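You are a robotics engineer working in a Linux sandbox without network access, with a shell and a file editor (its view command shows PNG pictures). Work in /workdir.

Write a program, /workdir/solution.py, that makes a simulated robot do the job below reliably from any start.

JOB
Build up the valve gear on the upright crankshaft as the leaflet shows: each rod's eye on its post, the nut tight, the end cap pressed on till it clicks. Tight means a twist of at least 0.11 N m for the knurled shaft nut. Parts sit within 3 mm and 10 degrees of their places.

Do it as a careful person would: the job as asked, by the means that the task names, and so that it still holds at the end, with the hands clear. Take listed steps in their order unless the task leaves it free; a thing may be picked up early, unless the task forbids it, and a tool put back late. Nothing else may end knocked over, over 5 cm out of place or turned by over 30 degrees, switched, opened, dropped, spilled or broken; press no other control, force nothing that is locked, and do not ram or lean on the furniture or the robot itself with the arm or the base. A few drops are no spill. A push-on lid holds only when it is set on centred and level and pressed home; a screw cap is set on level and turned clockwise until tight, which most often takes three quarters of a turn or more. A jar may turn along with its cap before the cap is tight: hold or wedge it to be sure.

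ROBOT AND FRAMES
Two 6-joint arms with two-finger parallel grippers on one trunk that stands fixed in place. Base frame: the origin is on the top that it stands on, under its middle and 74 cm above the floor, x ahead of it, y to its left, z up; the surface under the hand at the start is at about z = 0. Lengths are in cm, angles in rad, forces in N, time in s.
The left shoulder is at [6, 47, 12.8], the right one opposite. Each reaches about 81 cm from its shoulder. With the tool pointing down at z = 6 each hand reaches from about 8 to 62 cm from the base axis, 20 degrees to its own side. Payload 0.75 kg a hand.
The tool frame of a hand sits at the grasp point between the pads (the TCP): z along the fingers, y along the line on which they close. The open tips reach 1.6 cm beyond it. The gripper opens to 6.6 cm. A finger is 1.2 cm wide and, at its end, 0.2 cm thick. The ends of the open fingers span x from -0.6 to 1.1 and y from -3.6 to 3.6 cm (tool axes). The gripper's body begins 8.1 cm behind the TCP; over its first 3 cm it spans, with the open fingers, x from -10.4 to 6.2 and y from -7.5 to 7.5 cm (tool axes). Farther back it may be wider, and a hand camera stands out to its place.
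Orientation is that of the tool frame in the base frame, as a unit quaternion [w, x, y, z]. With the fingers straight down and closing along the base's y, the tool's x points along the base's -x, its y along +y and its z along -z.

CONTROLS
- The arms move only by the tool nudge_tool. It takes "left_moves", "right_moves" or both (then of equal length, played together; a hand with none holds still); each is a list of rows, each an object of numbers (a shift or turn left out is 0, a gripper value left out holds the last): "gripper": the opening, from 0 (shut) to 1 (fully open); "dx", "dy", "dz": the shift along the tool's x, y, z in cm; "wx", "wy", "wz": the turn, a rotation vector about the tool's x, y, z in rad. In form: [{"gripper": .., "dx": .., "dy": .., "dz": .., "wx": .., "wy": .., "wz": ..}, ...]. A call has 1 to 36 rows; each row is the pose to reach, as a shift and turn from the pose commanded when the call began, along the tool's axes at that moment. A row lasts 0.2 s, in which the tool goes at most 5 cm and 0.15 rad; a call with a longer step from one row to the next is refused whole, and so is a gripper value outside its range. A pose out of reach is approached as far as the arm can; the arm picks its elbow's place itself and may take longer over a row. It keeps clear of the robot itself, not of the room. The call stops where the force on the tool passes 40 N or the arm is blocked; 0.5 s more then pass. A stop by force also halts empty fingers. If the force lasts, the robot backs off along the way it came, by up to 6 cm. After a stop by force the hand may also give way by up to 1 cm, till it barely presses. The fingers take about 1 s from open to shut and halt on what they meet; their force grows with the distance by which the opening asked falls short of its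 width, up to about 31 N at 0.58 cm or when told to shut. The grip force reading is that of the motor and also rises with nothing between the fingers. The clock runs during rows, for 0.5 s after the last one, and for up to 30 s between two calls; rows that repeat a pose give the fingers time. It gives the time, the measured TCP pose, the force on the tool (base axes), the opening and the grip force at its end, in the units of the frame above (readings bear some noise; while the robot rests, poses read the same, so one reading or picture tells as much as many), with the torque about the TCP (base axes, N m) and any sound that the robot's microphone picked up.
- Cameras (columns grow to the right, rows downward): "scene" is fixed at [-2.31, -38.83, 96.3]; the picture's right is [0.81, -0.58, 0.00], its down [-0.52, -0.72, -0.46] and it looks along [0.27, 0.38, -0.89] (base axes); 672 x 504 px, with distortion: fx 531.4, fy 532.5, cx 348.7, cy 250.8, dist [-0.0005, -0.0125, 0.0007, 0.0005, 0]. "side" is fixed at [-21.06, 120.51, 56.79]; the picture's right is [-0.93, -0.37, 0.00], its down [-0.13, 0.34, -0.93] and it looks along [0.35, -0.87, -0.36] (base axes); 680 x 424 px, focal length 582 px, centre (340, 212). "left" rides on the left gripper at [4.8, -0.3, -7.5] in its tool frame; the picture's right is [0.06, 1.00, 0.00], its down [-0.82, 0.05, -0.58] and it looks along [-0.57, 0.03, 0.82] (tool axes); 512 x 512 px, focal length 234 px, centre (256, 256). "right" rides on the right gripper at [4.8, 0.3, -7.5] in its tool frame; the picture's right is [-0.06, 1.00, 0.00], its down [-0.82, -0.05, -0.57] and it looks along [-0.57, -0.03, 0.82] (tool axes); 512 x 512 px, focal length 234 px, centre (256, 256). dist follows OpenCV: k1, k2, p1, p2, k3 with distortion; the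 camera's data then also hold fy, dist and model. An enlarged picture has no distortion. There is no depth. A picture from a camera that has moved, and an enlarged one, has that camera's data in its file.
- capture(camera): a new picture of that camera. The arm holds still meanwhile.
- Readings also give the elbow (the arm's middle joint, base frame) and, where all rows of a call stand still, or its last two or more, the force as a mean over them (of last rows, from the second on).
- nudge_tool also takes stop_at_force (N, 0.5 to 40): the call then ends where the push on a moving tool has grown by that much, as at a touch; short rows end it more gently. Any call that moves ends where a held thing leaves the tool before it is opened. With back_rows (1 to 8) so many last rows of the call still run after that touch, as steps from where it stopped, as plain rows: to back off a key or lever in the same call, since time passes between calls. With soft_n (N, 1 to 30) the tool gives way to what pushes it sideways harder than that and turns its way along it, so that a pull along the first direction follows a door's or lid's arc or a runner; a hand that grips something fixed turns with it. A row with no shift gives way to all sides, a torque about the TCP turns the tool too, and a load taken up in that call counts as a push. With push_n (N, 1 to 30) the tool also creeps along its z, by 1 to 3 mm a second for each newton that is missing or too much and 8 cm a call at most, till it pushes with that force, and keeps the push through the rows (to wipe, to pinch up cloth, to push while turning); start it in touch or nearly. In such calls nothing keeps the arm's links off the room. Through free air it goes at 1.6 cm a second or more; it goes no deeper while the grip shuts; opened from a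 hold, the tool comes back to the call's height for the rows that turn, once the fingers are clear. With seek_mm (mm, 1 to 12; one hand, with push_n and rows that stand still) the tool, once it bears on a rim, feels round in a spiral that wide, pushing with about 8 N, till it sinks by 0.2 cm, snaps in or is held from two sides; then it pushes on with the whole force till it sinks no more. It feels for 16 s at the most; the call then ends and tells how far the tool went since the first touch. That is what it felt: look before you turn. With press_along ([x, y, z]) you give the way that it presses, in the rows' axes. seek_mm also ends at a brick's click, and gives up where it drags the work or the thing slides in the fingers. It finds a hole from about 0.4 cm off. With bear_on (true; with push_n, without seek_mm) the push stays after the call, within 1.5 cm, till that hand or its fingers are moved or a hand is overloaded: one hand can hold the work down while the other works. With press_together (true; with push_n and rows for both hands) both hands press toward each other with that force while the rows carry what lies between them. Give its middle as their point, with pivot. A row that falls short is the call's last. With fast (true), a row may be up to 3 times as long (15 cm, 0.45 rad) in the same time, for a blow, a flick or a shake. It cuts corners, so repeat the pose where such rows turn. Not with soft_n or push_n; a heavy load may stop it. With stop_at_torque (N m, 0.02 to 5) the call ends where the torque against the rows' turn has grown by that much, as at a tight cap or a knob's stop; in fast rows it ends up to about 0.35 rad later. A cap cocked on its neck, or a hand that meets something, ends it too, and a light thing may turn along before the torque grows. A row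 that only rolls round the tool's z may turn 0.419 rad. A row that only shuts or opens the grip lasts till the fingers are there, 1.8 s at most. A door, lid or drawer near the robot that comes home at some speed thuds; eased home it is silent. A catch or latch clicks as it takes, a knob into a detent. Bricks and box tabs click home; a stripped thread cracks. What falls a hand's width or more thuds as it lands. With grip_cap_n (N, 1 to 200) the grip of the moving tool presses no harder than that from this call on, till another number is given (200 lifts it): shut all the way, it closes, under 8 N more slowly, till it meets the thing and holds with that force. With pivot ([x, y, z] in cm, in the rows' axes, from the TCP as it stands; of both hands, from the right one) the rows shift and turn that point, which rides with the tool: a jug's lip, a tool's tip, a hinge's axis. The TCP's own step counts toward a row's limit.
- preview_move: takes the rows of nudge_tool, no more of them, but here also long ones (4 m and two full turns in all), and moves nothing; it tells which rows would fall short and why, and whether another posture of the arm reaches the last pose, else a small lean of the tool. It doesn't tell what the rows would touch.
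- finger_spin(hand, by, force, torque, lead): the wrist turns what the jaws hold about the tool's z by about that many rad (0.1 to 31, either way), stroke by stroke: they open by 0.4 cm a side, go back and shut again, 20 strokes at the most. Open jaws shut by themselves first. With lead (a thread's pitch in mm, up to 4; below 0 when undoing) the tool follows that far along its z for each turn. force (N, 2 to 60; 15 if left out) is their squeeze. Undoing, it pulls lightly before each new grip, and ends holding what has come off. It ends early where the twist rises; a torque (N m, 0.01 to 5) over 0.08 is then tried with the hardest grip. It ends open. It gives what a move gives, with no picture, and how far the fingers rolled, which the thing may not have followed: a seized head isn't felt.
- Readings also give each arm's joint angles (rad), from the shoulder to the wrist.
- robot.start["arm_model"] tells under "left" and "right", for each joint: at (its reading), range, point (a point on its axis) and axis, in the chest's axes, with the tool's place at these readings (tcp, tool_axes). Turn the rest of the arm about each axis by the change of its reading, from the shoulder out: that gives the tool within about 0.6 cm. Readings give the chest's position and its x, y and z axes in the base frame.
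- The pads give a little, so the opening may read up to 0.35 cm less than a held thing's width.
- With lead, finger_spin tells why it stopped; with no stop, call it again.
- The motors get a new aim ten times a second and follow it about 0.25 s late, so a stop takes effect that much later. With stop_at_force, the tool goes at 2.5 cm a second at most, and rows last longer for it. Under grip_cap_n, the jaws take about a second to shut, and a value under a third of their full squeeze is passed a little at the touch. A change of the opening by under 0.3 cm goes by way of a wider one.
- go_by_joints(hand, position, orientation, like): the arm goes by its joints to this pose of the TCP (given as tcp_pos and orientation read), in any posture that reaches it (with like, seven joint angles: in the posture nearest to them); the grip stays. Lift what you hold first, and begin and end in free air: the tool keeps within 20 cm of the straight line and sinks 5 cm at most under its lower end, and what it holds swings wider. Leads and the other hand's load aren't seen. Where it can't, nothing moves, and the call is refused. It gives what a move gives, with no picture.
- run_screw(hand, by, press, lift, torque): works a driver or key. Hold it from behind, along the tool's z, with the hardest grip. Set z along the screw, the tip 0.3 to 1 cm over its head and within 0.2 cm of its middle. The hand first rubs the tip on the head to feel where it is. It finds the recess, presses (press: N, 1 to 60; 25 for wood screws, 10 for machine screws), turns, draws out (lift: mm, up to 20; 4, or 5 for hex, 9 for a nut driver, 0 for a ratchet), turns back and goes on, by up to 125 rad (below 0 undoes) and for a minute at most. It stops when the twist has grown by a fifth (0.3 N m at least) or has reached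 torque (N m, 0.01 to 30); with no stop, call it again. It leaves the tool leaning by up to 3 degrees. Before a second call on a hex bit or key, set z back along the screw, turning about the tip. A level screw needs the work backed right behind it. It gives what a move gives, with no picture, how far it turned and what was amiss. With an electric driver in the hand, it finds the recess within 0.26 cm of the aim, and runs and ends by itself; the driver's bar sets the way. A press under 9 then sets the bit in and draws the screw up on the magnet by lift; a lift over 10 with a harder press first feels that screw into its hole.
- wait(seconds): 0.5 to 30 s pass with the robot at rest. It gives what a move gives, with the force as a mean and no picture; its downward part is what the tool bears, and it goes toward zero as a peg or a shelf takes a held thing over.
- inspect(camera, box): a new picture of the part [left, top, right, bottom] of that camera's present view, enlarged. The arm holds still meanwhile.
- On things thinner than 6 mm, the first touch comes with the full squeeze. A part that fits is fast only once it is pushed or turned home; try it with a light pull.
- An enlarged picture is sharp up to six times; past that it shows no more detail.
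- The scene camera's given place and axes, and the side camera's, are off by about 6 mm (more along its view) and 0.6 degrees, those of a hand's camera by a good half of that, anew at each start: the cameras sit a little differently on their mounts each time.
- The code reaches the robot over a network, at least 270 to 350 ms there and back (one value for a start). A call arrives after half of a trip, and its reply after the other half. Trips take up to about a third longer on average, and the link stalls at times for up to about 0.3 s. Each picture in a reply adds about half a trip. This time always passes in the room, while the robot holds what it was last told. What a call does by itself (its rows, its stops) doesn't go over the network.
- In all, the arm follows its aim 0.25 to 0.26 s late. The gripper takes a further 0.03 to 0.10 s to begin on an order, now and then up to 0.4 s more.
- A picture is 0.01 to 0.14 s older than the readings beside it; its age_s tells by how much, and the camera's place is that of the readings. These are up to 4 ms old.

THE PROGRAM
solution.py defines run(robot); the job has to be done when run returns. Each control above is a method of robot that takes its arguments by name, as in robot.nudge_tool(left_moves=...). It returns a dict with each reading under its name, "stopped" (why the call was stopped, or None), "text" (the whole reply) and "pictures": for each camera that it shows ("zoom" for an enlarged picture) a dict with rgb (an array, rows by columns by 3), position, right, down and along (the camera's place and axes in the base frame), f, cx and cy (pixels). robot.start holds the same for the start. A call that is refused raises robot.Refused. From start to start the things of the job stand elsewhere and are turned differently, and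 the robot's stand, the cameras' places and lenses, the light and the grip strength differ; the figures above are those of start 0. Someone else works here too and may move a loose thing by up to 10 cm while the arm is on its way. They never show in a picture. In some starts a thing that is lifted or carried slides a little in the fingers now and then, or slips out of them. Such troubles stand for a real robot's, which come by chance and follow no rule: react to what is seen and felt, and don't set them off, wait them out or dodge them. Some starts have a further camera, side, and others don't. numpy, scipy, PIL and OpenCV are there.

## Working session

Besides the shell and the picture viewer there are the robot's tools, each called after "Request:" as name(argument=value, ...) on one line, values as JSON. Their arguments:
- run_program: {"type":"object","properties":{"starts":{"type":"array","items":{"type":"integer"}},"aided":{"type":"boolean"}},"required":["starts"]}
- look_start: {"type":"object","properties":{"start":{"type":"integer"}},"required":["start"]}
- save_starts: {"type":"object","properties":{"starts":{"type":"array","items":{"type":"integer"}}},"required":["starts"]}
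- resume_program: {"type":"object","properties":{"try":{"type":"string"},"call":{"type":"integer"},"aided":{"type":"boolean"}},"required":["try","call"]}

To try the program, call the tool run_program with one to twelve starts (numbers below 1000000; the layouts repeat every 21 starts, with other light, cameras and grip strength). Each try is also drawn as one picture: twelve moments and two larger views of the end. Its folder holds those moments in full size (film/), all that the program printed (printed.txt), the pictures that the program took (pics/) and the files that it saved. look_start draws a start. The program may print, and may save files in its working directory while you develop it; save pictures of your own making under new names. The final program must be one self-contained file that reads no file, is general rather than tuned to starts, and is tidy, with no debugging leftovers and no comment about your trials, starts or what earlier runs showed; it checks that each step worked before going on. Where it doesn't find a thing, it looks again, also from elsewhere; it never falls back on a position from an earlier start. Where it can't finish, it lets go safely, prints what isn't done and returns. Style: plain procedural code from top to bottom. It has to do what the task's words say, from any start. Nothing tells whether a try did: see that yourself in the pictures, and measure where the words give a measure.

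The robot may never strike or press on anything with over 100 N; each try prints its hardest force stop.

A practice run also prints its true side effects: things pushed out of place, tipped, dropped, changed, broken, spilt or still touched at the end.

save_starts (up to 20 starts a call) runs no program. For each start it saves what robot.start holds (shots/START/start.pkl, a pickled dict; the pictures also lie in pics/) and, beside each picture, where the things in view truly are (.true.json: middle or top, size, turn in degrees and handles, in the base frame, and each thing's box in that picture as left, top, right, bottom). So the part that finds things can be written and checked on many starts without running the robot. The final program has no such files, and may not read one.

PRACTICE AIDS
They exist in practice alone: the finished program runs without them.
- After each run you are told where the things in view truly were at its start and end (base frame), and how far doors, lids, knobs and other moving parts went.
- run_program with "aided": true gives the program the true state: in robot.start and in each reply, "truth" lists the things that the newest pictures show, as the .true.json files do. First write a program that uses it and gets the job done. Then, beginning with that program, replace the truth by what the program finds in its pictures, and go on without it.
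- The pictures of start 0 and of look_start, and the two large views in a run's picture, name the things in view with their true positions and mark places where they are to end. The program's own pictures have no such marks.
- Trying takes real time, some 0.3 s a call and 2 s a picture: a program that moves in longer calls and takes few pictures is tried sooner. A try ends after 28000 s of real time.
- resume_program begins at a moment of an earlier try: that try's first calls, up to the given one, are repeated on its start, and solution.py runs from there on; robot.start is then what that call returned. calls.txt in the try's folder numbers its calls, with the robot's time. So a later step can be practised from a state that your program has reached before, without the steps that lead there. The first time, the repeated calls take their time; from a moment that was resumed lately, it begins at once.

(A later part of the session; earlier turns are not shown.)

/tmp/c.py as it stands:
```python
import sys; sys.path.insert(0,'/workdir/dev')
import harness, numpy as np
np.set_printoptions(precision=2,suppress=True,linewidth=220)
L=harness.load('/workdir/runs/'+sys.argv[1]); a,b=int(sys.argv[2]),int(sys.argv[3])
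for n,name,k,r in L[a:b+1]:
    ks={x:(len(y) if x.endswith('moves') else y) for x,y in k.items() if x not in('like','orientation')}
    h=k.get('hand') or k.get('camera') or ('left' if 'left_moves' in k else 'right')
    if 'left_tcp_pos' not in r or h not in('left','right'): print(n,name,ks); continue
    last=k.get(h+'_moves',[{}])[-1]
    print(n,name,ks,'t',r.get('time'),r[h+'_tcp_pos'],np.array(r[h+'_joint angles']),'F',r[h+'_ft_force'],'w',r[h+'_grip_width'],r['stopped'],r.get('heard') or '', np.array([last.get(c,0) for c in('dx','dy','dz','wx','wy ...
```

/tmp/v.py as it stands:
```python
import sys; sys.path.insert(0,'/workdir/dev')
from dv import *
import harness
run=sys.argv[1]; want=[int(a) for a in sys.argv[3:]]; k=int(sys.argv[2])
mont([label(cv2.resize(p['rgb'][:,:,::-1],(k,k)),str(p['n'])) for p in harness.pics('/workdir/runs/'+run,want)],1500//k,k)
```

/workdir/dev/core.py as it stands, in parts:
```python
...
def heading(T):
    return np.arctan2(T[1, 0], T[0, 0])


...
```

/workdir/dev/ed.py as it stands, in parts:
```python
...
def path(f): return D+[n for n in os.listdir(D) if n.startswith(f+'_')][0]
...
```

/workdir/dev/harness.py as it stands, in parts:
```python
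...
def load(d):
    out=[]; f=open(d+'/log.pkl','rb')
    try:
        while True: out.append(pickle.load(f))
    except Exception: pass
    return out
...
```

```bash
cd /workdir; sed -n '/^\[8[0-9]\]/,$p' runs/027_start47/out.txt | cut -c1-150 | head -24; python3 /tmp/c.py 027_start47 92 120 | cut -c1-200; grep -E "stand \[|loose" runs/027_start47/out.txt | cut -c1-400
```

```text
[81] peck 17.1 [0 0 0] [ 0.013 -0.007 16.563] [-2.2, 5.8, 1.5]
[84] bottom [ 0.007 -0.004  2.151] [0.5, -1.1, 2.6]
[86] seat bush 0.80 [ 0.004  0.033 -0.019  0.001  0.004  0.   ]
[87] DONE 0 bush
[87] CHECKPOINT step1 call 87 t 204.1
[91] look brass sheave 0.78 [-0.172 -0.065 -0.032  0.004  0.004  0.2  ]
[95] look black sheave 0.84 [-0.204  0.046  0.082  0.003  0.018  0.231]
[98] hunch bright sheave [ 28.2 -27.7] -0.02 -0.02 2.71
[98] hunch bright sheave [ 27.  -27.7] -0.00 -0.00 2.31
[98] hunch bright sheave [  1.6 -38.2] 0.02 -0.13 0.28
[98] hunch bright sheave [ 23.7 -25.5] -0.01 -0.01 3.13
[98] hunch bright sheave [ 12.8 -38.1] -0.02 -0.17 0.11
[98] hunch bright sheave [ 12.6 -45.6] 0.14 -0.01 1.17
[100] hunch bright sheave [ 46.7 -19.3] -0.03 -0.18 2.37
[100] hunch bright sheave [ 24.3 -26.7] 0.14 0.14 1.57
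[100] hunch bright sheave [ 42.5 -27.9] -0.05 -0.05 2.84
[100] hunch bright sheave [ 32.3 -28.1] -0.06 -0.06 2.98
[100] hunch bright sheave [ 28.2 -28.6] -0.08 -0.08 2.76
[100] hunch bright sheave [ 44.1 -27.8] 0.15 0.15 0.92
[102] hunch bright sheave [ 54.6 -23.4] 0.42 0.27 1.50
[102] hunch bright sheave [ 65.3 -21.7] 0.41 0.26 2.37
[102] hunch bright sheave [ 62.6 -24.2] 0.37 0.37 3.03
[102] hunch bright sheave [ 63.  -28.9] -0.03 -0.03 0.36
[102] hunch bright sheave [ 43.2 -29. ] -0.09 -0.09 2.48
92 nudge_tool {'left_moves': 8} t 214.4 [41.05, 9.25, 21.23] [ 0.84  0.43  0.    1.03 -0.04  1.5  -1.2 ] F [10.0, -9.3, 3.8] w 6.56 None  
93 go_by_joints {'hand': 'left', 'position': [17.520324498344742, 24.83456870336215, 20.036865148223086]} t 216.5 [17.65, 24.85, 19.65] [ 1.12 -0.35  0.    2.04 -0.04  1.46 -1.19] F [2.4, -5.4, 2.7] w
94 go_by_joints {'hand': 'left', 'position': [17.601262244987534, 23.400730965196473, 7.059362883788165]} t 218.1 [17.63, 23.52, 7.06] [ 1.14 -0.18  0.    2.33 -0.04  0.96 -1.04] F [0.7, -0.4, 3.5] w 
95 inspect {'camera': 'left', 'box': [180.50460982346289, 99.66788173393337, 317.6916787900616, 236.85495070053207]}
96 go_by_joints {'hand': 'left', 'position': [40.886510160452424, 36.65019275881747, 25.642283786588354]} t 221.0 [40.72, 36.68, 25.03] [ 0.31 -0.01  0.    1.51 -0.05  1.61  0.28] F [-6.0, 2.2, -2.8] 
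97 go_by_joints {'hand': 'right', 'position': [21.759954186866857, -23.20088317559985, 21.967399869789784]} t 222.9 [21.9, -23.15, 21.82] [ 1.01  0.09  0.    1.58 -0.04  1.99 -1.03] F [0.6, 0.5, 1.3] 
98 inspect {'camera': 'right', 'box': [97.24959325264075, 0.0, 374.34260148477443, 277.0930082321337]}
99 go_by_joints {'hand': 'right', 'position': [39.37445153917145, -30.42729060259584, 24.65913358330093]} t 232.3 [39.07, -30.48, 24.19] [ 0.49  0.21  0.    1.27 -0.06  1.92 -1.03] F [-6.4, -2.9, -2.8
100 inspect {'camera': 'right', 'box': [107.93160845543338, 0.0, 389.98384559870254, 282.05223714326917]}
101 nudge_tool {'right_moves': 7} t 241.2 [51.58, -33.26, 24.99] [ 0.31  0.47  0.    0.82 -0.05  1.86 -1.04] F [-10.0, -4.7, -5.4] w 6.59 None  
102 inspect {'camera': 'right', 'box': [112.16520464421626, 0.0, 403.57587371329976, 291.4106690690835]}
103 nudge_tool {'right_moves': 26} t 256.0 [58.83, -20.17, 11.51] [0.27 0.77 0.   0.9  0.65 1.34 1.32] F [-0.6, -0.6, 2.1] w 6.46 stopped in row 25 (right hand): the force on the tool passed its limit
104 go_by_joints {'hand': 'right', 'position': [58.98222441046013, -20.102947624842223, 12.642681887969296]} t 256.9 [58.84, -20.15, 11.48] [0.27 0.77 0.   0.9  0.65 1.34 1.31] F [6.6, 0.8, 5.3] w 6.4
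105 nudge_tool {'right_moves': 14} t 260.5 [57.97, -15.81, 11.41] [0.46 0.56 0.   1.25 0.37 0.8  2.25] F [-6.9, -3.0, -0.4] w 6.11 stopped in row 11 (right hand): the force on the tool passed its limi
106 go_by_joints {'hand': 'right', 'position': [58.13635050736498, -15.702417368371634, 12.644456841564654]} t 261.5 [58.06, -15.8, 11.54] [0.45 0.56 0.   1.25 0.37 0.8  2.24] F [3.4, 3.0, 1.8] w 6.11
107 nudge_tool {'right_moves': 2} t 263.2 [57.87, -15.67, 11.53] [0.46 0.56 0.   1.25 0.37 0.81 2.25] F [-5.2, -2.2, 0.3] w 6.59 None  
108 nudge_tool {'right_moves': 8} t 265.2 [57.56, -13.86, 10.9] [0.41 0.79 0.   0.86 0.57 1.25 1.84] F [4.6, 0.7, 5.8] w 6.4 stopped in row 6 (right hand): the force on the tool passed its limit at 40
109 go_by_joints {'hand': 'right', 'position': [57.71087545335557, -13.769432704858986, 12.088404342287017]} t 266.8 [57.43, -13.82, 10.86] [0.41 0.79 0.   0.87 0.56 1.25 1.84] F [-10.5, -4.6, -0.9] w
110 nudge_tool {'right_moves': 2} t 268.5 [57.31, -13.77, 10.94] [0.41 0.79 0.   0.87 0.56 1.25 1.85] F [0.6, -0.5, 3.9] w 6.53 None  
111 nudge_tool {'right_moves': 7} t 270.7 [56.94, -14.18, 10.61] [0.41 0.62 0.   1.21 0.66 0.92 1.88] F [-9.6, -4.2, 0.8] w 6.59 stopped in row 7 (right hand): the arm was blocked (hand on something o
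112 go_by_joints {'hand': 'right', 'position': [57.118452746959974, -14.08160744270911, 11.809866695418412]} t 271.7 [56.91, -14.15, 10.58] [0.41 0.63 0.   1.2  0.66 0.92 1.88] F [-5.7, -1.9, -1.6] w 
113 go_by_joints {'hand': 'right', 'position': [49.49209728708294, -27.74865755086125, 22.82197775004365]} t 275.0 [49.8, -27.69, 21.36] [ 0.44  0.23  0.    1.34 -0.05  1.31 -0.38] F [9.9, 3.1, 1.0] w
114 go_by_joints {'hand': 'right', 'position': [62.825223369512145, -23.79056802408575, 8.226895448427953]} t 277.4 [61.58, -26.36, 13.9] [ 0.46  0.5   0.    1.28 -0.43  0.85 -2.1 ] F [-2.5, -1.3, 3.1
115 go_by_joints {'hand': 'right', 'position': [61.7048563992393, -26.249688252236382, 15.121537069332222]} t 278.4 [61.55, -26.36, 13.9] [ 0.46  0.5   0.    1.28 -0.43  0.85 -2.1 ] F [-2.0, 0.4, 2.0]
116 nudge_tool {'right_moves': 21} t 283.9 [57.58, -29.86, 12.48] [ 0.34  0.75  0.    0.76 -0.05  1.65  0.01] F [-14.7, -4.2, -3.3] w 6.59 None  
117 nudge_tool {'right_moves': 16} t 286.8 [58.96, -22.44, 11.94] [0.32 0.85 0.   0.64 0.33 1.56 0.78] F [-6.9, -1.3, 0.9] w 6.59 stopped in row 11 (right hand): the force on the tool passed its limit
118 go_by_joints {'hand': 'right', 'position': [59.15750016876924, -22.467754595848692, 13.064120497597198]} t 287.8 [58.92, -22.56, 11.91] [0.32 0.85 0.   0.64 0.33 1.57 0.77] F [-4.8, -1.3, 0.6] w 6
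119 nudge_tool {'right_moves': 18} t 291.5 [58.86, -16.67, 12.29] [0.45 0.6  0.   1.13 0.26 0.94 1.94] F [-11.5, -3.8, -0.9] w 6.46 stopped in row 12 (right hand): the force on the tool passed its lim
120 go_by_joints {'hand': 'right', 'position': [59.08853808271791, -16.66440059454644, 13.530070899983883]} t 292.5 [58.84, -16.61, 12.34] [0.45 0.6  0.   1.12 0.26 0.94 1.94] F [0.4, 0.9, 3.3] w 6.14
[30] stand [28.834  9.628  0.   ] 0.01926419631200114
[61] loose [('nut', 0.86), ('collar', 0.95), ('coupling', 0.73), ('bush', 0.69), ('collar', 0.95), ('cap', 0.7), ('brass sheave', 0.71), ('cap', 0.49), ('cap', 0.46), ('cap', 0.44), ('flywheel', 1.11), ('bush', 0.91), ('black sheave', 0.62), ('bronze rod', 0.87), ('bronze rod', 0.81), ('green rod', 0.76)]
```

View /workdir/runs/027_start47/film.png

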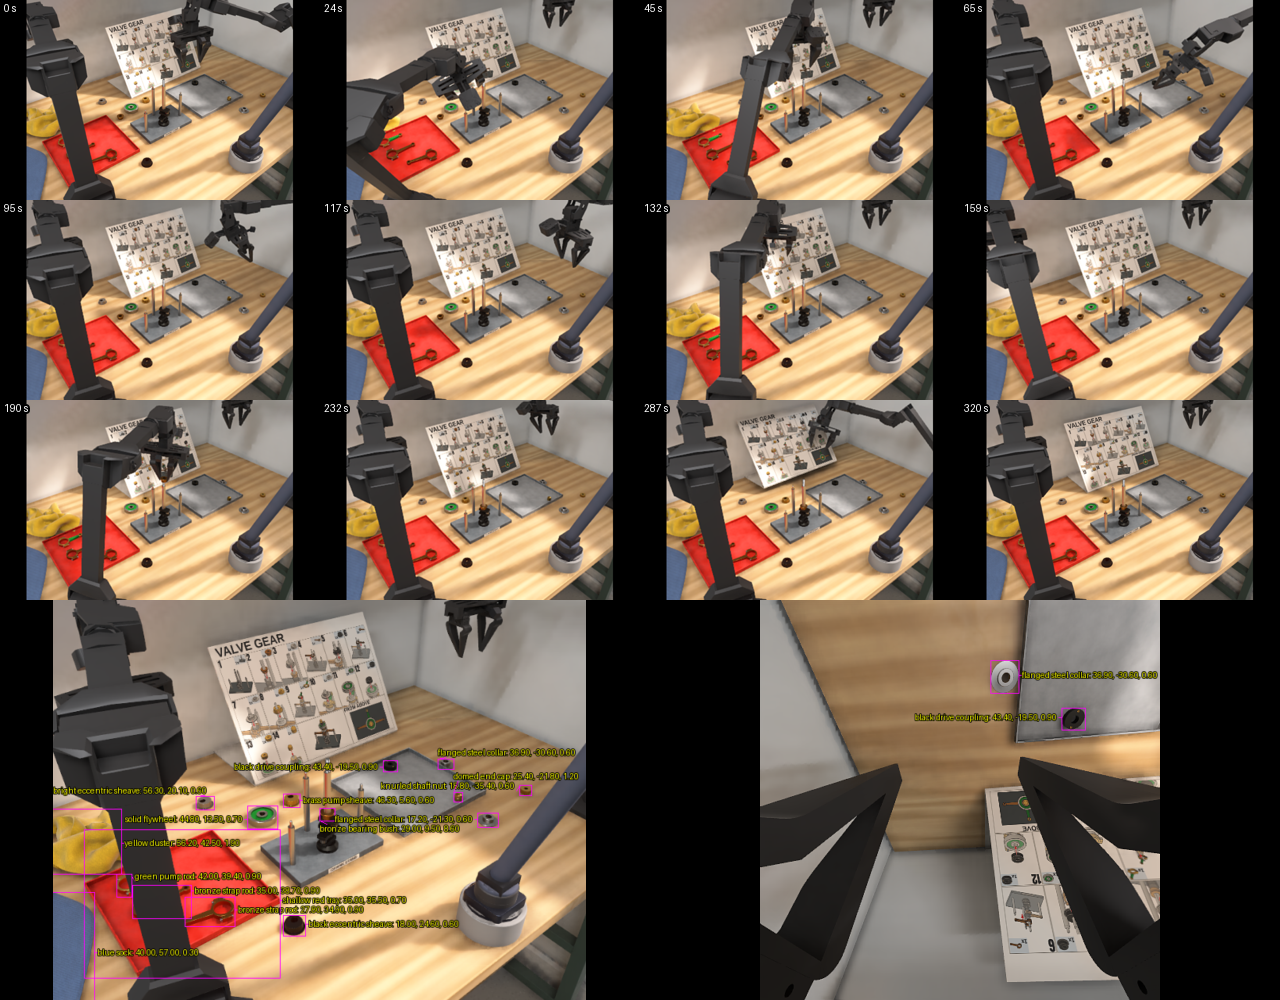

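```bash
cd /workdir; sed -n 1,44p dev/src/f_calibrate.py; sed -n 62,202p dev/src/f_calibrate.py; python3 - <<'E'
import sys; sys.path.insert(0,'dev')
import pickle,glob,numpy as np
from core import *
for f in sorted(glob.glob('runs/027*/state_step0.pkl')):
    d,_=pickle.load(open(f,'rb')); print(f,d['leaflet'][:2,3].round(1),np.degrees(heading(d['leaflet'])).round())
E
ls shots | wc -l; ls shots | head -80 | tr '\n' ' '
```

```text
# ---------------------------------------------------------------- looking, and learning the arms' errors

def behind_fingers(hand, opening=None):
    """A test of which points in the hand camera's frame the fingers hide."""
    mount, half = camera_mount(hand), (opening or state[hand]["width"]) / 2

    def covered(seen):
        ray = apply(mount, seen) - mount[:3, 3]
        out = np.zeros(len(seen), bool)
        for x, reach in ((-1.5, -1.7), (-0.7, 0.4), (-0.25, TIP), (0.3, TIP), (0.9, TIP), (1.3, -0.5), (2.0, -3.5)):
            t = (x - mount[0, 3]) / np.minimum(ray[:, 0], -1e-6)
            p = mount[:3, 3] + t[:, None] * ray
            out |= (t < 1.05) & (p[:, 2] < reach) & ((abs(p[:, 1]) > half - 0.12 + 0.1 * (TIP - p[:, 2])) | (p[:, 2] < -5.5))
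        return out
    return covered


def behind(model, T, also):
    """A test of which points in a camera's frame are hidden by a model at the pose T, or by what another test knows."""
    back = inv(T)
    return lambda seen: hidden(apply(back, seen), back[:3, 3], model["solids"]) | also(seen)


def behind_hand(hand):
    """A test of which points in the hand camera's frame the fingers, or the part in them, hide."""
    name = state[hand]["holds"]
    return behind(PARTS[name], inv(camera_mount(hand)) @ state[hand]["held"], behind_fingers(hand)) if name else behind_fingers(hand)


def behind_work(hand):
    """A test of which points in the hand camera's frame the empty hand, the stand or the leaflet hides."""
    camera, normal = camera_pose(hand), np.array([np.cos(LEAFLET_LEAN), 0, -np.sin(LEAFLET_LEAN)])
    fingers = behind_fingers(hand, state[hand]["width"] - 0.7)
    nearer = behind({"solids": built_stand()["solids"][1:]}, inv(camera) @ state["stand"], fingers)
    T = inv(state["leaflet"]) @ camera

    def covered(seen):
        points, eye = apply(T, seen), T[:3, 3]
        through = eye + (points - eye) * (eye @ normal / ((eye - points) @ normal + 1e-9))[:, None]
        return nearer(seen) | ((points @ normal > 0) & (abs(through[:, 1]) < 21) & (through[:, 2] < 26.5))
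    return covered


def search_stand(picture, camera, covered):
    """The best match for the stand in a picture: its score and its pose in the room."""
    centre, size, cell = np.array([30, 0, PLATE_TOP]), 160, 0.4
    spectrum = smooth_spectrum(plan_view(picture, camera, centre, size, cell, covered), 0.7)
    guesses = []
    for yaw in np.radians(np.arange(-180, 180, 4)):
        scores = match_map(spectrum, PLATE, camera, centre, upright(*centre[:2], 0, yaw), cell)
        row, column = np.unravel_index(scores.argmax(), scores.shape)
        guesses.append((scores.max(), *(centre[:2] + (np.array([column, row]) - size // 2) * cell), 0, yaw))
    found = []
    for guess in sorted(guesses, reverse=True)[:4]:
        T = fit([picture], PLATE, inv(camera) @ upright(*guess[1:]), 8, 0.3, (1, 1, 1, 0.06, 0.06, 0.06), covered, 1.5)[0]
        T, score, _ = fit([picture], built_stand(), T, 5, 0.2, (0.5, 0.5, 0.5, 0.04, 0.04, 0.04), covered)
        found.append((score, camera @ T))
    return max(found, key=lambda f: f[0])


def adjust():
    """Least squares for the joints' zero errors, the cameras' seats and the stand's place, from all sightings.
    Returns how badly each sighting agrees with the result."""
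    spread = np.r_[np.tile([0.035] * 6 + [0.35] * 3 + [0.006] * 3, 2), 100, 100, 100]
    x = np.r_[state["left"]["errors"], state["right"]["errors"], state["stand"][:2, 3], heading(state["stand"])]

    def misfit(x, hand, q, seen):
        errors = x[12 * HANDS.index(hand):][:12]
        camera = to_pose(errors[6:]) @ MOUNT[hand]
        if q is None:
            return to_vector(inv(seen) @ inv(camera))
        return to_vector(inv(seen) @ inv(links(hand, q + errors[:6])[0] @ camera) @ upright(x[24], x[25], 0, x[26]))

    for _ in range(3):
        H, pull = np.diag(spread ** -2.0), -np.r_[x[:24], 0, 0, 0] * spread ** -2.0
        for hand, q, seen, weight in state["sightings"]:
            r, J = misfit(x, hand, q, seen), np.zeros((6, 27))
            for i in [*range(12 * HANDS.index(hand), 12 * HANDS.index(hand) + 12), 24, 25, 26]:
                J[:, i] = (misfit(x + 1e-5 * np.eye(27)[i], hand, q, seen) - r) / 1e-5
            H, pull = H + J.T @ weight @ J, pull - J.T @ weight @ r
        x = x + np.linalg.solve(H, pull)
    state["left"]["errors"], state["right"]["errors"], state["stand"] = x[:12], x[12:24], upright(x[24], x[25], 0, x[26])
    return [misfit(x, *sighting) @ weight @ misfit(x, *sighting) for *sighting, weight in state["sightings"]]


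def stand_corners():
    return apply(state["stand"], np.vstack([grid([-4.8, 7.8], [-9.5, 9.5], [0]), [(0, 0, STUD_TOP)],
                                            [(x, y, top + PIN_LENGTH) for x, y, top in POSTS.values()]]))


def sight_stand(hand, first):
    """Fits the stand in a new picture and notes the sighting; drops any that is at odds with the others."""
    picture, camera, covered = photograph(hand, None if first else stand_corners(), 1.3), camera_pose(hand), behind_fingers(hand)
    for T in (None if first else state["stand"], None):
        T = inv(camera) @ (search_stand(picture, camera, covered)[1] if T is None else T)
        T = fit([picture], PLATE, T, 16, 0.3, (1, 1, 1, 0.04, 0.04, 0.04), covered, 1.5)[0]
        T, score, doubt = fit([picture], bare_stand(), T, 6, 0.15, (0.5, 0.5, 0.5, 0.04, 0.04, 0.04), covered)
        print('sight',hand,'%.2f'%score)
        if score > 0.72 and norm((camera @ T - state["stand"])[:3, 3]) < 7:
            state["sightings"].append((hand, state[hand]["q"], T, inv(doubt + np.diag([0.06] * 3 + [0.002] * 3) ** 2)))
            misfits = [misfit * (q is not None) for misfit, (_, q, *_) in zip(adjust(), state["sightings"])]
            print('misfits',np.array(misfits).round())
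            if stand_sightings(hand) > 3 and max(misfits) > 30:
                del state["sightings"][np.argmax(misfits)]
                adjust()
            return


def stand_sightings(hand):
    return sum(other == hand and q is not None for other, q, *_ in state["sightings"])


def sight_fingers(hand, picture):
    """Fits the open fingers in a picture, which shows where the camera sits on the hand."""
    fits = [fit([picture], finger_edges(state[hand]["width"]), inv(shifted(MOUNT[hand], shift)), 8, 0.1, [0.3] * 3 + [0.004] * 3)
            for shift in grid([-0.5, 0, 0.5], [-0.3, 0.3], [-0.5, 0, 0.5])]
    T, score, doubt = max(fits, key=lambda f: f[1])
    print('fingers',hand,'%.2f'%score)
    if score > 0.78:
        state["sightings"].append((hand, None, T, inv(doubt + np.diag([0.04] * 3 + [0.01] * 3) ** 2)))
        adjust()
    return score > 0.78


def calibrate(hand, wanted):
    """Views the stand in postures that differ widely, which shows how far the arm's readings are off."""
    target, tried = apply(state["stand"], (0, 0, 5)), []
    fingers_seen = sight_fingers(hand, state["robot"].start["pictures"][hand])
    make_way(hand)
    while len(tried) < wanted + 6 and (stand_sightings(hand) < wanted or not fingers_seen):
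        first = stand_sightings(hand) == 0
        views = [viewpoint(hand, target, distance, lean, roll, sway) for distance in (26, 31)
                 for lean in (-0.15, 0.1, 0.35, 0.6) for roll in (-2.4, -1.2, 0, 1.2, 2.4) for sway in (-0.25, 0, 0.25)]
        views = [q for q in views if q is not None and clearance(hand, q) > (5 if first else 3)]
        if not views:
            break
        if first:
            q = sorted(views, key=lambda q: norm(q - state[hand]["q"]))[min(3 * len(tried), len(views) - 1)]
        else:
            q = max(views, key=lambda q: min(norm((q - old) * [2, 2, 2, 1.5, 1.5, 0.6]) for old in tried))
        tried.append(q)
        if gets_to(hand, q):
            sight_stand(hand, first)
            fingers_seen = fingers_seen or sight_fingers(hand, photograph(hand))
    if stand_sightings(hand) < 2:
        raise Trouble("the %s hand's camera does not make out the stand" % hand)


def start_views():
    """The first pictures, each with its camera's pose and a test of what the fingers hide."""
    pictures = state["robot"].start["pictures"]
    return ([(pictures[hand], camera_pose(hand, state[hand]["first"]), behind_fingers(hand, FULL_OPENING)) for hand in HANDS]
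            + [(pictures["scene"], given_pose(pictures["scene"]), None)])


def find_stand():
    """Finds the stand in the first pictures, or else in new ones from higher up."""
    views = start_views()
    for hand, yaw in zip(HANDS * 3, (0, 0, 0.8, -0.8, -0.8, 0.8)):
        score, T = max((search_stand(*view) for view in views), key=lambda f: f[0])
        print('stand score %.2f'%score)
        if score > 0.62:
            state["stand"] = upright(T[0, 3], T[1, 3], 0, heading(T))
            return
        slide(hand, hand_down(hand, (28, 18 * SIDE[hand], TRAVEL_HEIGHT + 1), np.pi + yaw, 0.15))
        views = [(photograph(hand), camera_pose(hand), behind_fingers(hand))]
    raise Trouble("the stand is not found")


def find_leaflet():
    """Finds the leaflet, which stands behind the work, so that the hands can keep off it."""
    points, ways = edges(leaflet_edges(), np.array([-20, 0, 30]), 1.3)
    places, best = grid(np.arange(38, 66, 0.7), np.arange(-45, 45, 0.7), [0]), []
    views = [(picture, inv(camera), fft.ifft2(smooth_spectrum(edge_field(tones(picture, 0.7)), 2.0)))
             for picture, camera, _ in start_views()]
    for yaw in np.radians(np.arange(-10, 11, 2)):
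        scores = 0
        for picture, back, field in views:
            at, ahead = (pixels(picture, apply(back, places[:, None] + p @ about_z(yaw).T)) for p in (points, points + 0.1 * ways))
            use, along = inside(picture, at), (ahead - at) @ [1, 1j]
            columns, rows = np.rint(at * use[..., None]).astype(int).transpose(2, 0, 1)
            scores = scores - (field[rows, columns] * np.conj(along) ** 2 / (abs(along) ** 2 + 1e-9) * use).real.mean(1)
        best.append((scores.max(), upright(*places[scores.argmax()], yaw)))
    state["leaflet"] = max(best, key=lambda f: f[0])[1]
runs/027_start39/state_step0.pkl [52.7 -7.2] 4.0
runs/027_start46/state_step0.pkl [ 52. -17.] 2.0
runs/027_start47/state_step0.pkl [47.1 29.2] 10.0
runs/027_start48/state_step0.pkl [ 53.4 -14.2] 4.0
runs/027_start49/state_step0.pkl [52.  -8.6] 2.0
runs/027_start50/state_step0.pkl [52.  -9.3] 2.0
runs/027_start51/state_step0.pkl [ 52.7 -12.8] -2.0
runs/027_start52/state_step0.pkl [ 49.2 -28.2] 4.0
runs/027_start53/state_step0.pkl [ 46.4 -10. ] 4.0
runs/027_start54/state_step0.pkl [49.9 -8.6] 0.0
runs/027_start55/state_step0.pkl [ 51.3 -12.8] 2.0
runs/027_start56/state_step0.pkl [ 52.7 -20.5] -2.0
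24
0 1 10 11 12 13 14 15 16 17 18 19 2 20 21 22 3 4 42 5 6 7 8 9 
```

```bash
cd /workdir; cat dev/harness.py | sed -n 1,70p; cat dev/src/c_edges.py | grep -n "^def \|\"\"\"" | cut -c1-190; python3 /tmp/v.py 027_start47 500 0; ls runs/027_start47/pics | head -8
```

```text
"""Development only: wraps the robot, logs every call to log.pkl, sends prints to out.txt."""
import sys, pickle, time, traceback, numpy as np
class Spy:
    limit=1200
    def __init__(s,robot):
        s._r=robot; s.Refused=robot.Refused; s.start=robot.start; s.log=[]; s.n=0
        s._f=open('log.pkl','wb'); s._put('start',{},robot.start)
    def _put(s,name,k,r):
        d={a:b for a,b in r.items() if a!='pictures'}
        d['pictures']={c:{a:b for a,b in p.items() if a!='rgb'} for c,p in r.get('pictures',{}).items()}
        pickle.dump((s.n,name,k,d),s._f); s._f.flush(); s.n+=1
    def __getattr__(s,name):
        f=getattr(s._r,name)
        def g(**k):
            if s.n>s.limit: raise SystemExit('call limit')
            r=f(**k); s._put(name,k,r); s.latest=r
            return r
        return g
class Stamp:
    def __init__(s,f,spy): s.f=f; s.spy=spy; s.nl=True
    def write(s,t):
        if s.nl and t.strip(): s.f.write(f'[{s.spy.n-1}] ')
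        s.f.write(t); s.nl=t.endswith('\n'); s.f.flush()
    def flush(s): pass
def wrap(fn,robot):
    np.set_printoptions(precision=3,suppress=True,linewidth=200)
    spy=Spy(robot); so=sys.stdout; sys.stdout=Stamp(open('out.txt','w'),spy); t0=time.time(); c0=time.process_time()
    try: fn(spy)
    except BaseException: print(traceback.format_exc()); so.write('CRASH '+traceback.format_exc()[-300:])
    finally: sys.stdout=so
    print('wall %.0f cpu %.0f'%(time.time()-t0,time.process_time()-c0))
def load(d):
    out=[]; f=open(d+'/log.pkl','rb')
    try:
        while True: out.append(pickle.load(f))
    except Exception: pass
    return out
def pics(d,want=None):
    import cv2,os,glob
    fs=sorted([f for f in glob.glob(d+'/pics/*.png') if not os.path.basename(f).startswith('000_')],key=lambda f:int(os.path.basename(f).split('_')[0]))
    out=[]; last=None; i=0
    for n,name,k,r in load(d):
        if 'left_tcp_pos' in r: last=r
        for c,p in r['pictures'].items():
            if n==0: f=f'{d}/pics/000_{c}.png'
            else:
                if i>=len(fs): break
                f=fs[i]; i+=1
            if want is not None and n not in want: continue
            if not os.path.exists(f): continue
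            p=dict(p); p['rgb']=cv2.imread(f)[:,:,::-1].copy(); p['n']=n; p['cam']=k.get('camera',c); p['read']=last; p['truth']=r.get('truth'); p['zoom']=c=='zoom'; p['file']=f
            out.append(p)
    return out
6:def disc(x, y, r):
10:def box(x0, x1, y0, y1):
14:def ring(x, y, r, z, step, start=0.0, end=2 * np.pi):
21:def line(a, b, step):
27:def outline(shape, low, high, which, eye, step):
28:    """Points and directions on the top, bottom and side edges of a prism, seen from eye."""
55:def hidden(points, eye, solids):
76:def edges(model, eye, step):
77:    """Points and directions on the edges of a model that can be seen from eye."""
86:def given_pose(picture):
91:def pixels(picture, points):
92:    """Column and row of points given in the camera's frame."""
97:def inside(picture, at, margin=3):
102:def tones(picture, blur):
108:def tones_at(picture, points, blur):
113:def crossings(picture, model, T, reach, step, blur, covered):
114:    """Where, and how strongly, the picture has edges across each edge point of the model at pose T."""
142:def nearest_edge(where, strength, now, spread):
148:def fit(pictures, model, T, reach=8, step=0.1, prior=(3, 3, 3, 0.3, 0.3, 0.3), covered=None, finest=0.8):
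149:    """Refines the pose T of a model in a camera's frame; prior is how far it may be off, in its own axes.
150:    Returns the pose, the share of edges that were found and the pose's covariance."""
176:def edge_field(view):
177:    """A field whose size tells how clear an edge is and whose phase is twice the direction across it."""
184:def plan_view(picture, camera, centre, size, cell, covered=None):
185:    """The picture's edge field as seen from above, laid on the level plane through centre."""
196:def smooth_spectrum(field, cells):
201:def stamp(model, camera, centre, place, size, cell):
202:    """The edge field that a model at place would give in a plan view, with its centre in the first cell."""
216:def match_map(spectrum, model, camera, centre, place, cell):
217:    """For each shift of the model from place, the share of its edges that the plan view has."""
000_left.json
000_left.png
000_right.json
000_right.png
000_scene.json
000_scene.png
000_side.json
000_side.png
```

```bash
cd /workdir; python3 - <<'E'
import cv2,numpy as np
ims=[cv2.imread('runs/027_start47/pics/000_%s.png'%c) for c in ('left','right','scene')]
ims=[cv2.resize(i,(int(450*i.shape[1]/i.shape[0]),450)) for i in ims]
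cv2.imwrite('/tmp/a.png',np.hstack(ims))
E
sed -n 86,112p dev/src/c_edges.py; sed -n 148,220p dev/src/c_edges.py
```

```text
def given_pose(picture):
    u, _, v = np.linalg.svd(np.array([picture["right"], picture["down"], picture["along"]], float).T)
    return pose(picture["position"], u @ v)


def pixels(picture, points):
    """Column and row of points given in the camera's frame."""
    flat = points[..., :2] / np.maximum(points[..., 2:], 0.1)
    return flat * [picture["f"], picture.get("fy", picture["f"])] + [picture["cx"] - 0.5, picture["cy"] - 0.5]


def inside(picture, at, margin=3):
    rows, columns = picture["rgb"].shape[:2]
    return (at > margin).all(-1) & (at[..., 0] < columns - 1 - margin) & (at[..., 1] < rows - 1 - margin)


def tones(picture, blur):
    if ("tones", blur) not in picture:
        picture["tones", blur] = cv2.GaussianBlur(picture["rgb"].astype(np.float32) + 25, (0, 0), blur)
    return picture["tones", blur]


def tones_at(picture, points, blur):
    at = pixels(picture, points).astype(np.float32)
    return cv2.remap(tones(picture, blur), at, None, cv2.INTER_LINEAR, borderMode=cv2.BORDER_REPLICATE)


def fit(pictures, model, T, reach=8, step=0.1, prior=(3, 3, 3, 0.3, 0.3, 0.3), covered=None, finest=0.8):
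    """Refines the pose T of a model in a camera's frame; prior is how far it may be off, in its own axes.
    Returns the pose, the share of edges that were found and the pose's covariance."""
    back, stiffness, spread = inv(T), 1 / np.square(prior), reach / 1.5
    while True:
        coarse = 2 if spread >= 3 else 1
        found = [(p, crossings(p, model, T, int(np.ceil(max(3, 2.5 * spread))), step * coarse, 0.7 * coarse, covered))
                 for p in pictures]
        found = [(p, *c) for p, c in found if c is not None]
        if not found:
            return T, 0.0, np.diag(1 / stiffness)
        for _ in range(4):
            H, pull, weights = np.diag(stiffness), -stiffness * to_vector(back @ T), []
            for picture, points, at, across, where, strength in found:
                seen = apply(T, points)
                now = ((pixels(picture, seen) - at) * across).sum(1)
                edge, weight = nearest_edge(where, strength, now, spread)
                a = np.c_[across, -(across * seen[:, :2]).sum(1) / seen[:, 2]] * (picture["f"] / seen[:, 2:]) @ T[:3, :3]
                J = np.c_[a, np.cross(points, a)]
                H = H + J.T @ (J * weight[:, None]) / (2 * spread) ** 2
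                pull = pull + J.T @ (weight * (edge - now)) / (2 * spread) ** 2
                weights.append(weight)
            T = T @ to_pose(np.linalg.solve(H, pull))
        if spread <= finest:
            return T, np.concatenate(weights).mean(), inv(H)
        spread = max(finest, spread / 1.6)


def edge_field(view):
    """A field whose size tells how clear an edge is and whose phase is twice the direction across it."""
    view = np.log(view)
    slope = (cv2.Sobel(view, -1, 1, 0) + 1j * cv2.Sobel(view, -1, 0, 1)) / 8
    field = (slope * slope).mean(2)
    return (field / (abs(field) + 0.025 ** 2)).astype(np.complex64)


def plan_view(picture, camera, centre, size, cell, covered=None):
    """The picture's edge field as seen from above, laid on the level plane through centre."""
    ticks = (np.arange(size) - size // 2) * cell
    seen = apply(inv(camera), np.stack([*np.meshgrid(ticks, ticks), np.zeros((size, size))], -1) + centre)
    shrink = picture["f"] * cell / norm(camera[:3, 3] - centre)
    field = edge_field(tones_at(picture, seen, round(max(0.7, 0.4 * shrink), 1))) * inside(picture, pixels(picture, seen), 2)
    if covered is not None:
        marked = abs(field) > 0.12
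        field[marked] *= ~covered(seen[marked])
    return field


def smooth_spectrum(field, cells):
    rows, columns = (fft.fftfreq(n).astype(np.float32) ** 2 for n in field.shape)
    return fft.fft2(field) * np.exp(-20 * cells ** 2 * (rows[:, None] + columns))


def stamp(model, camera, centre, place, size, cell):
    """The edge field that a model at place would give in a plan view, with its centre in the first cell."""
    eye = camera[:3, 3]
    points, ways = edges(model, apply(inv(place), eye), 0.6 * cell)
    flat = []
    for p in (apply(place, points), apply(place, points + 0.01 * ways)):
        p = eye + (p - eye) * (centre[2] - eye[2]) / (p[:, 2:] - eye[2]) - centre
        flat.append((p[:, 0] + 1j * p[:, 1]) / cell)
    along = flat[1] - flat[0]
    at, along = (a[abs(along) > 0.003 / cell] for a in (flat[0], along))
    field = np.zeros((size, size), np.complex64)
    field[np.rint(at.imag).astype(int) % size, np.rint(at.real).astype(int) % size] = -(along / abs(along)) ** 2
    return field


def match_map(spectrum, model, camera, centre, place, cell):
    """For each shift of the model from place, the share of its edges that the plan view has."""
    field = stamp(model, camera, centre, place, len(spectrum), cell)
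    return fft.ifft2(spectrum * np.conj(fft.fft2(field))).real / max(np.count_nonzero(field), 1)
```

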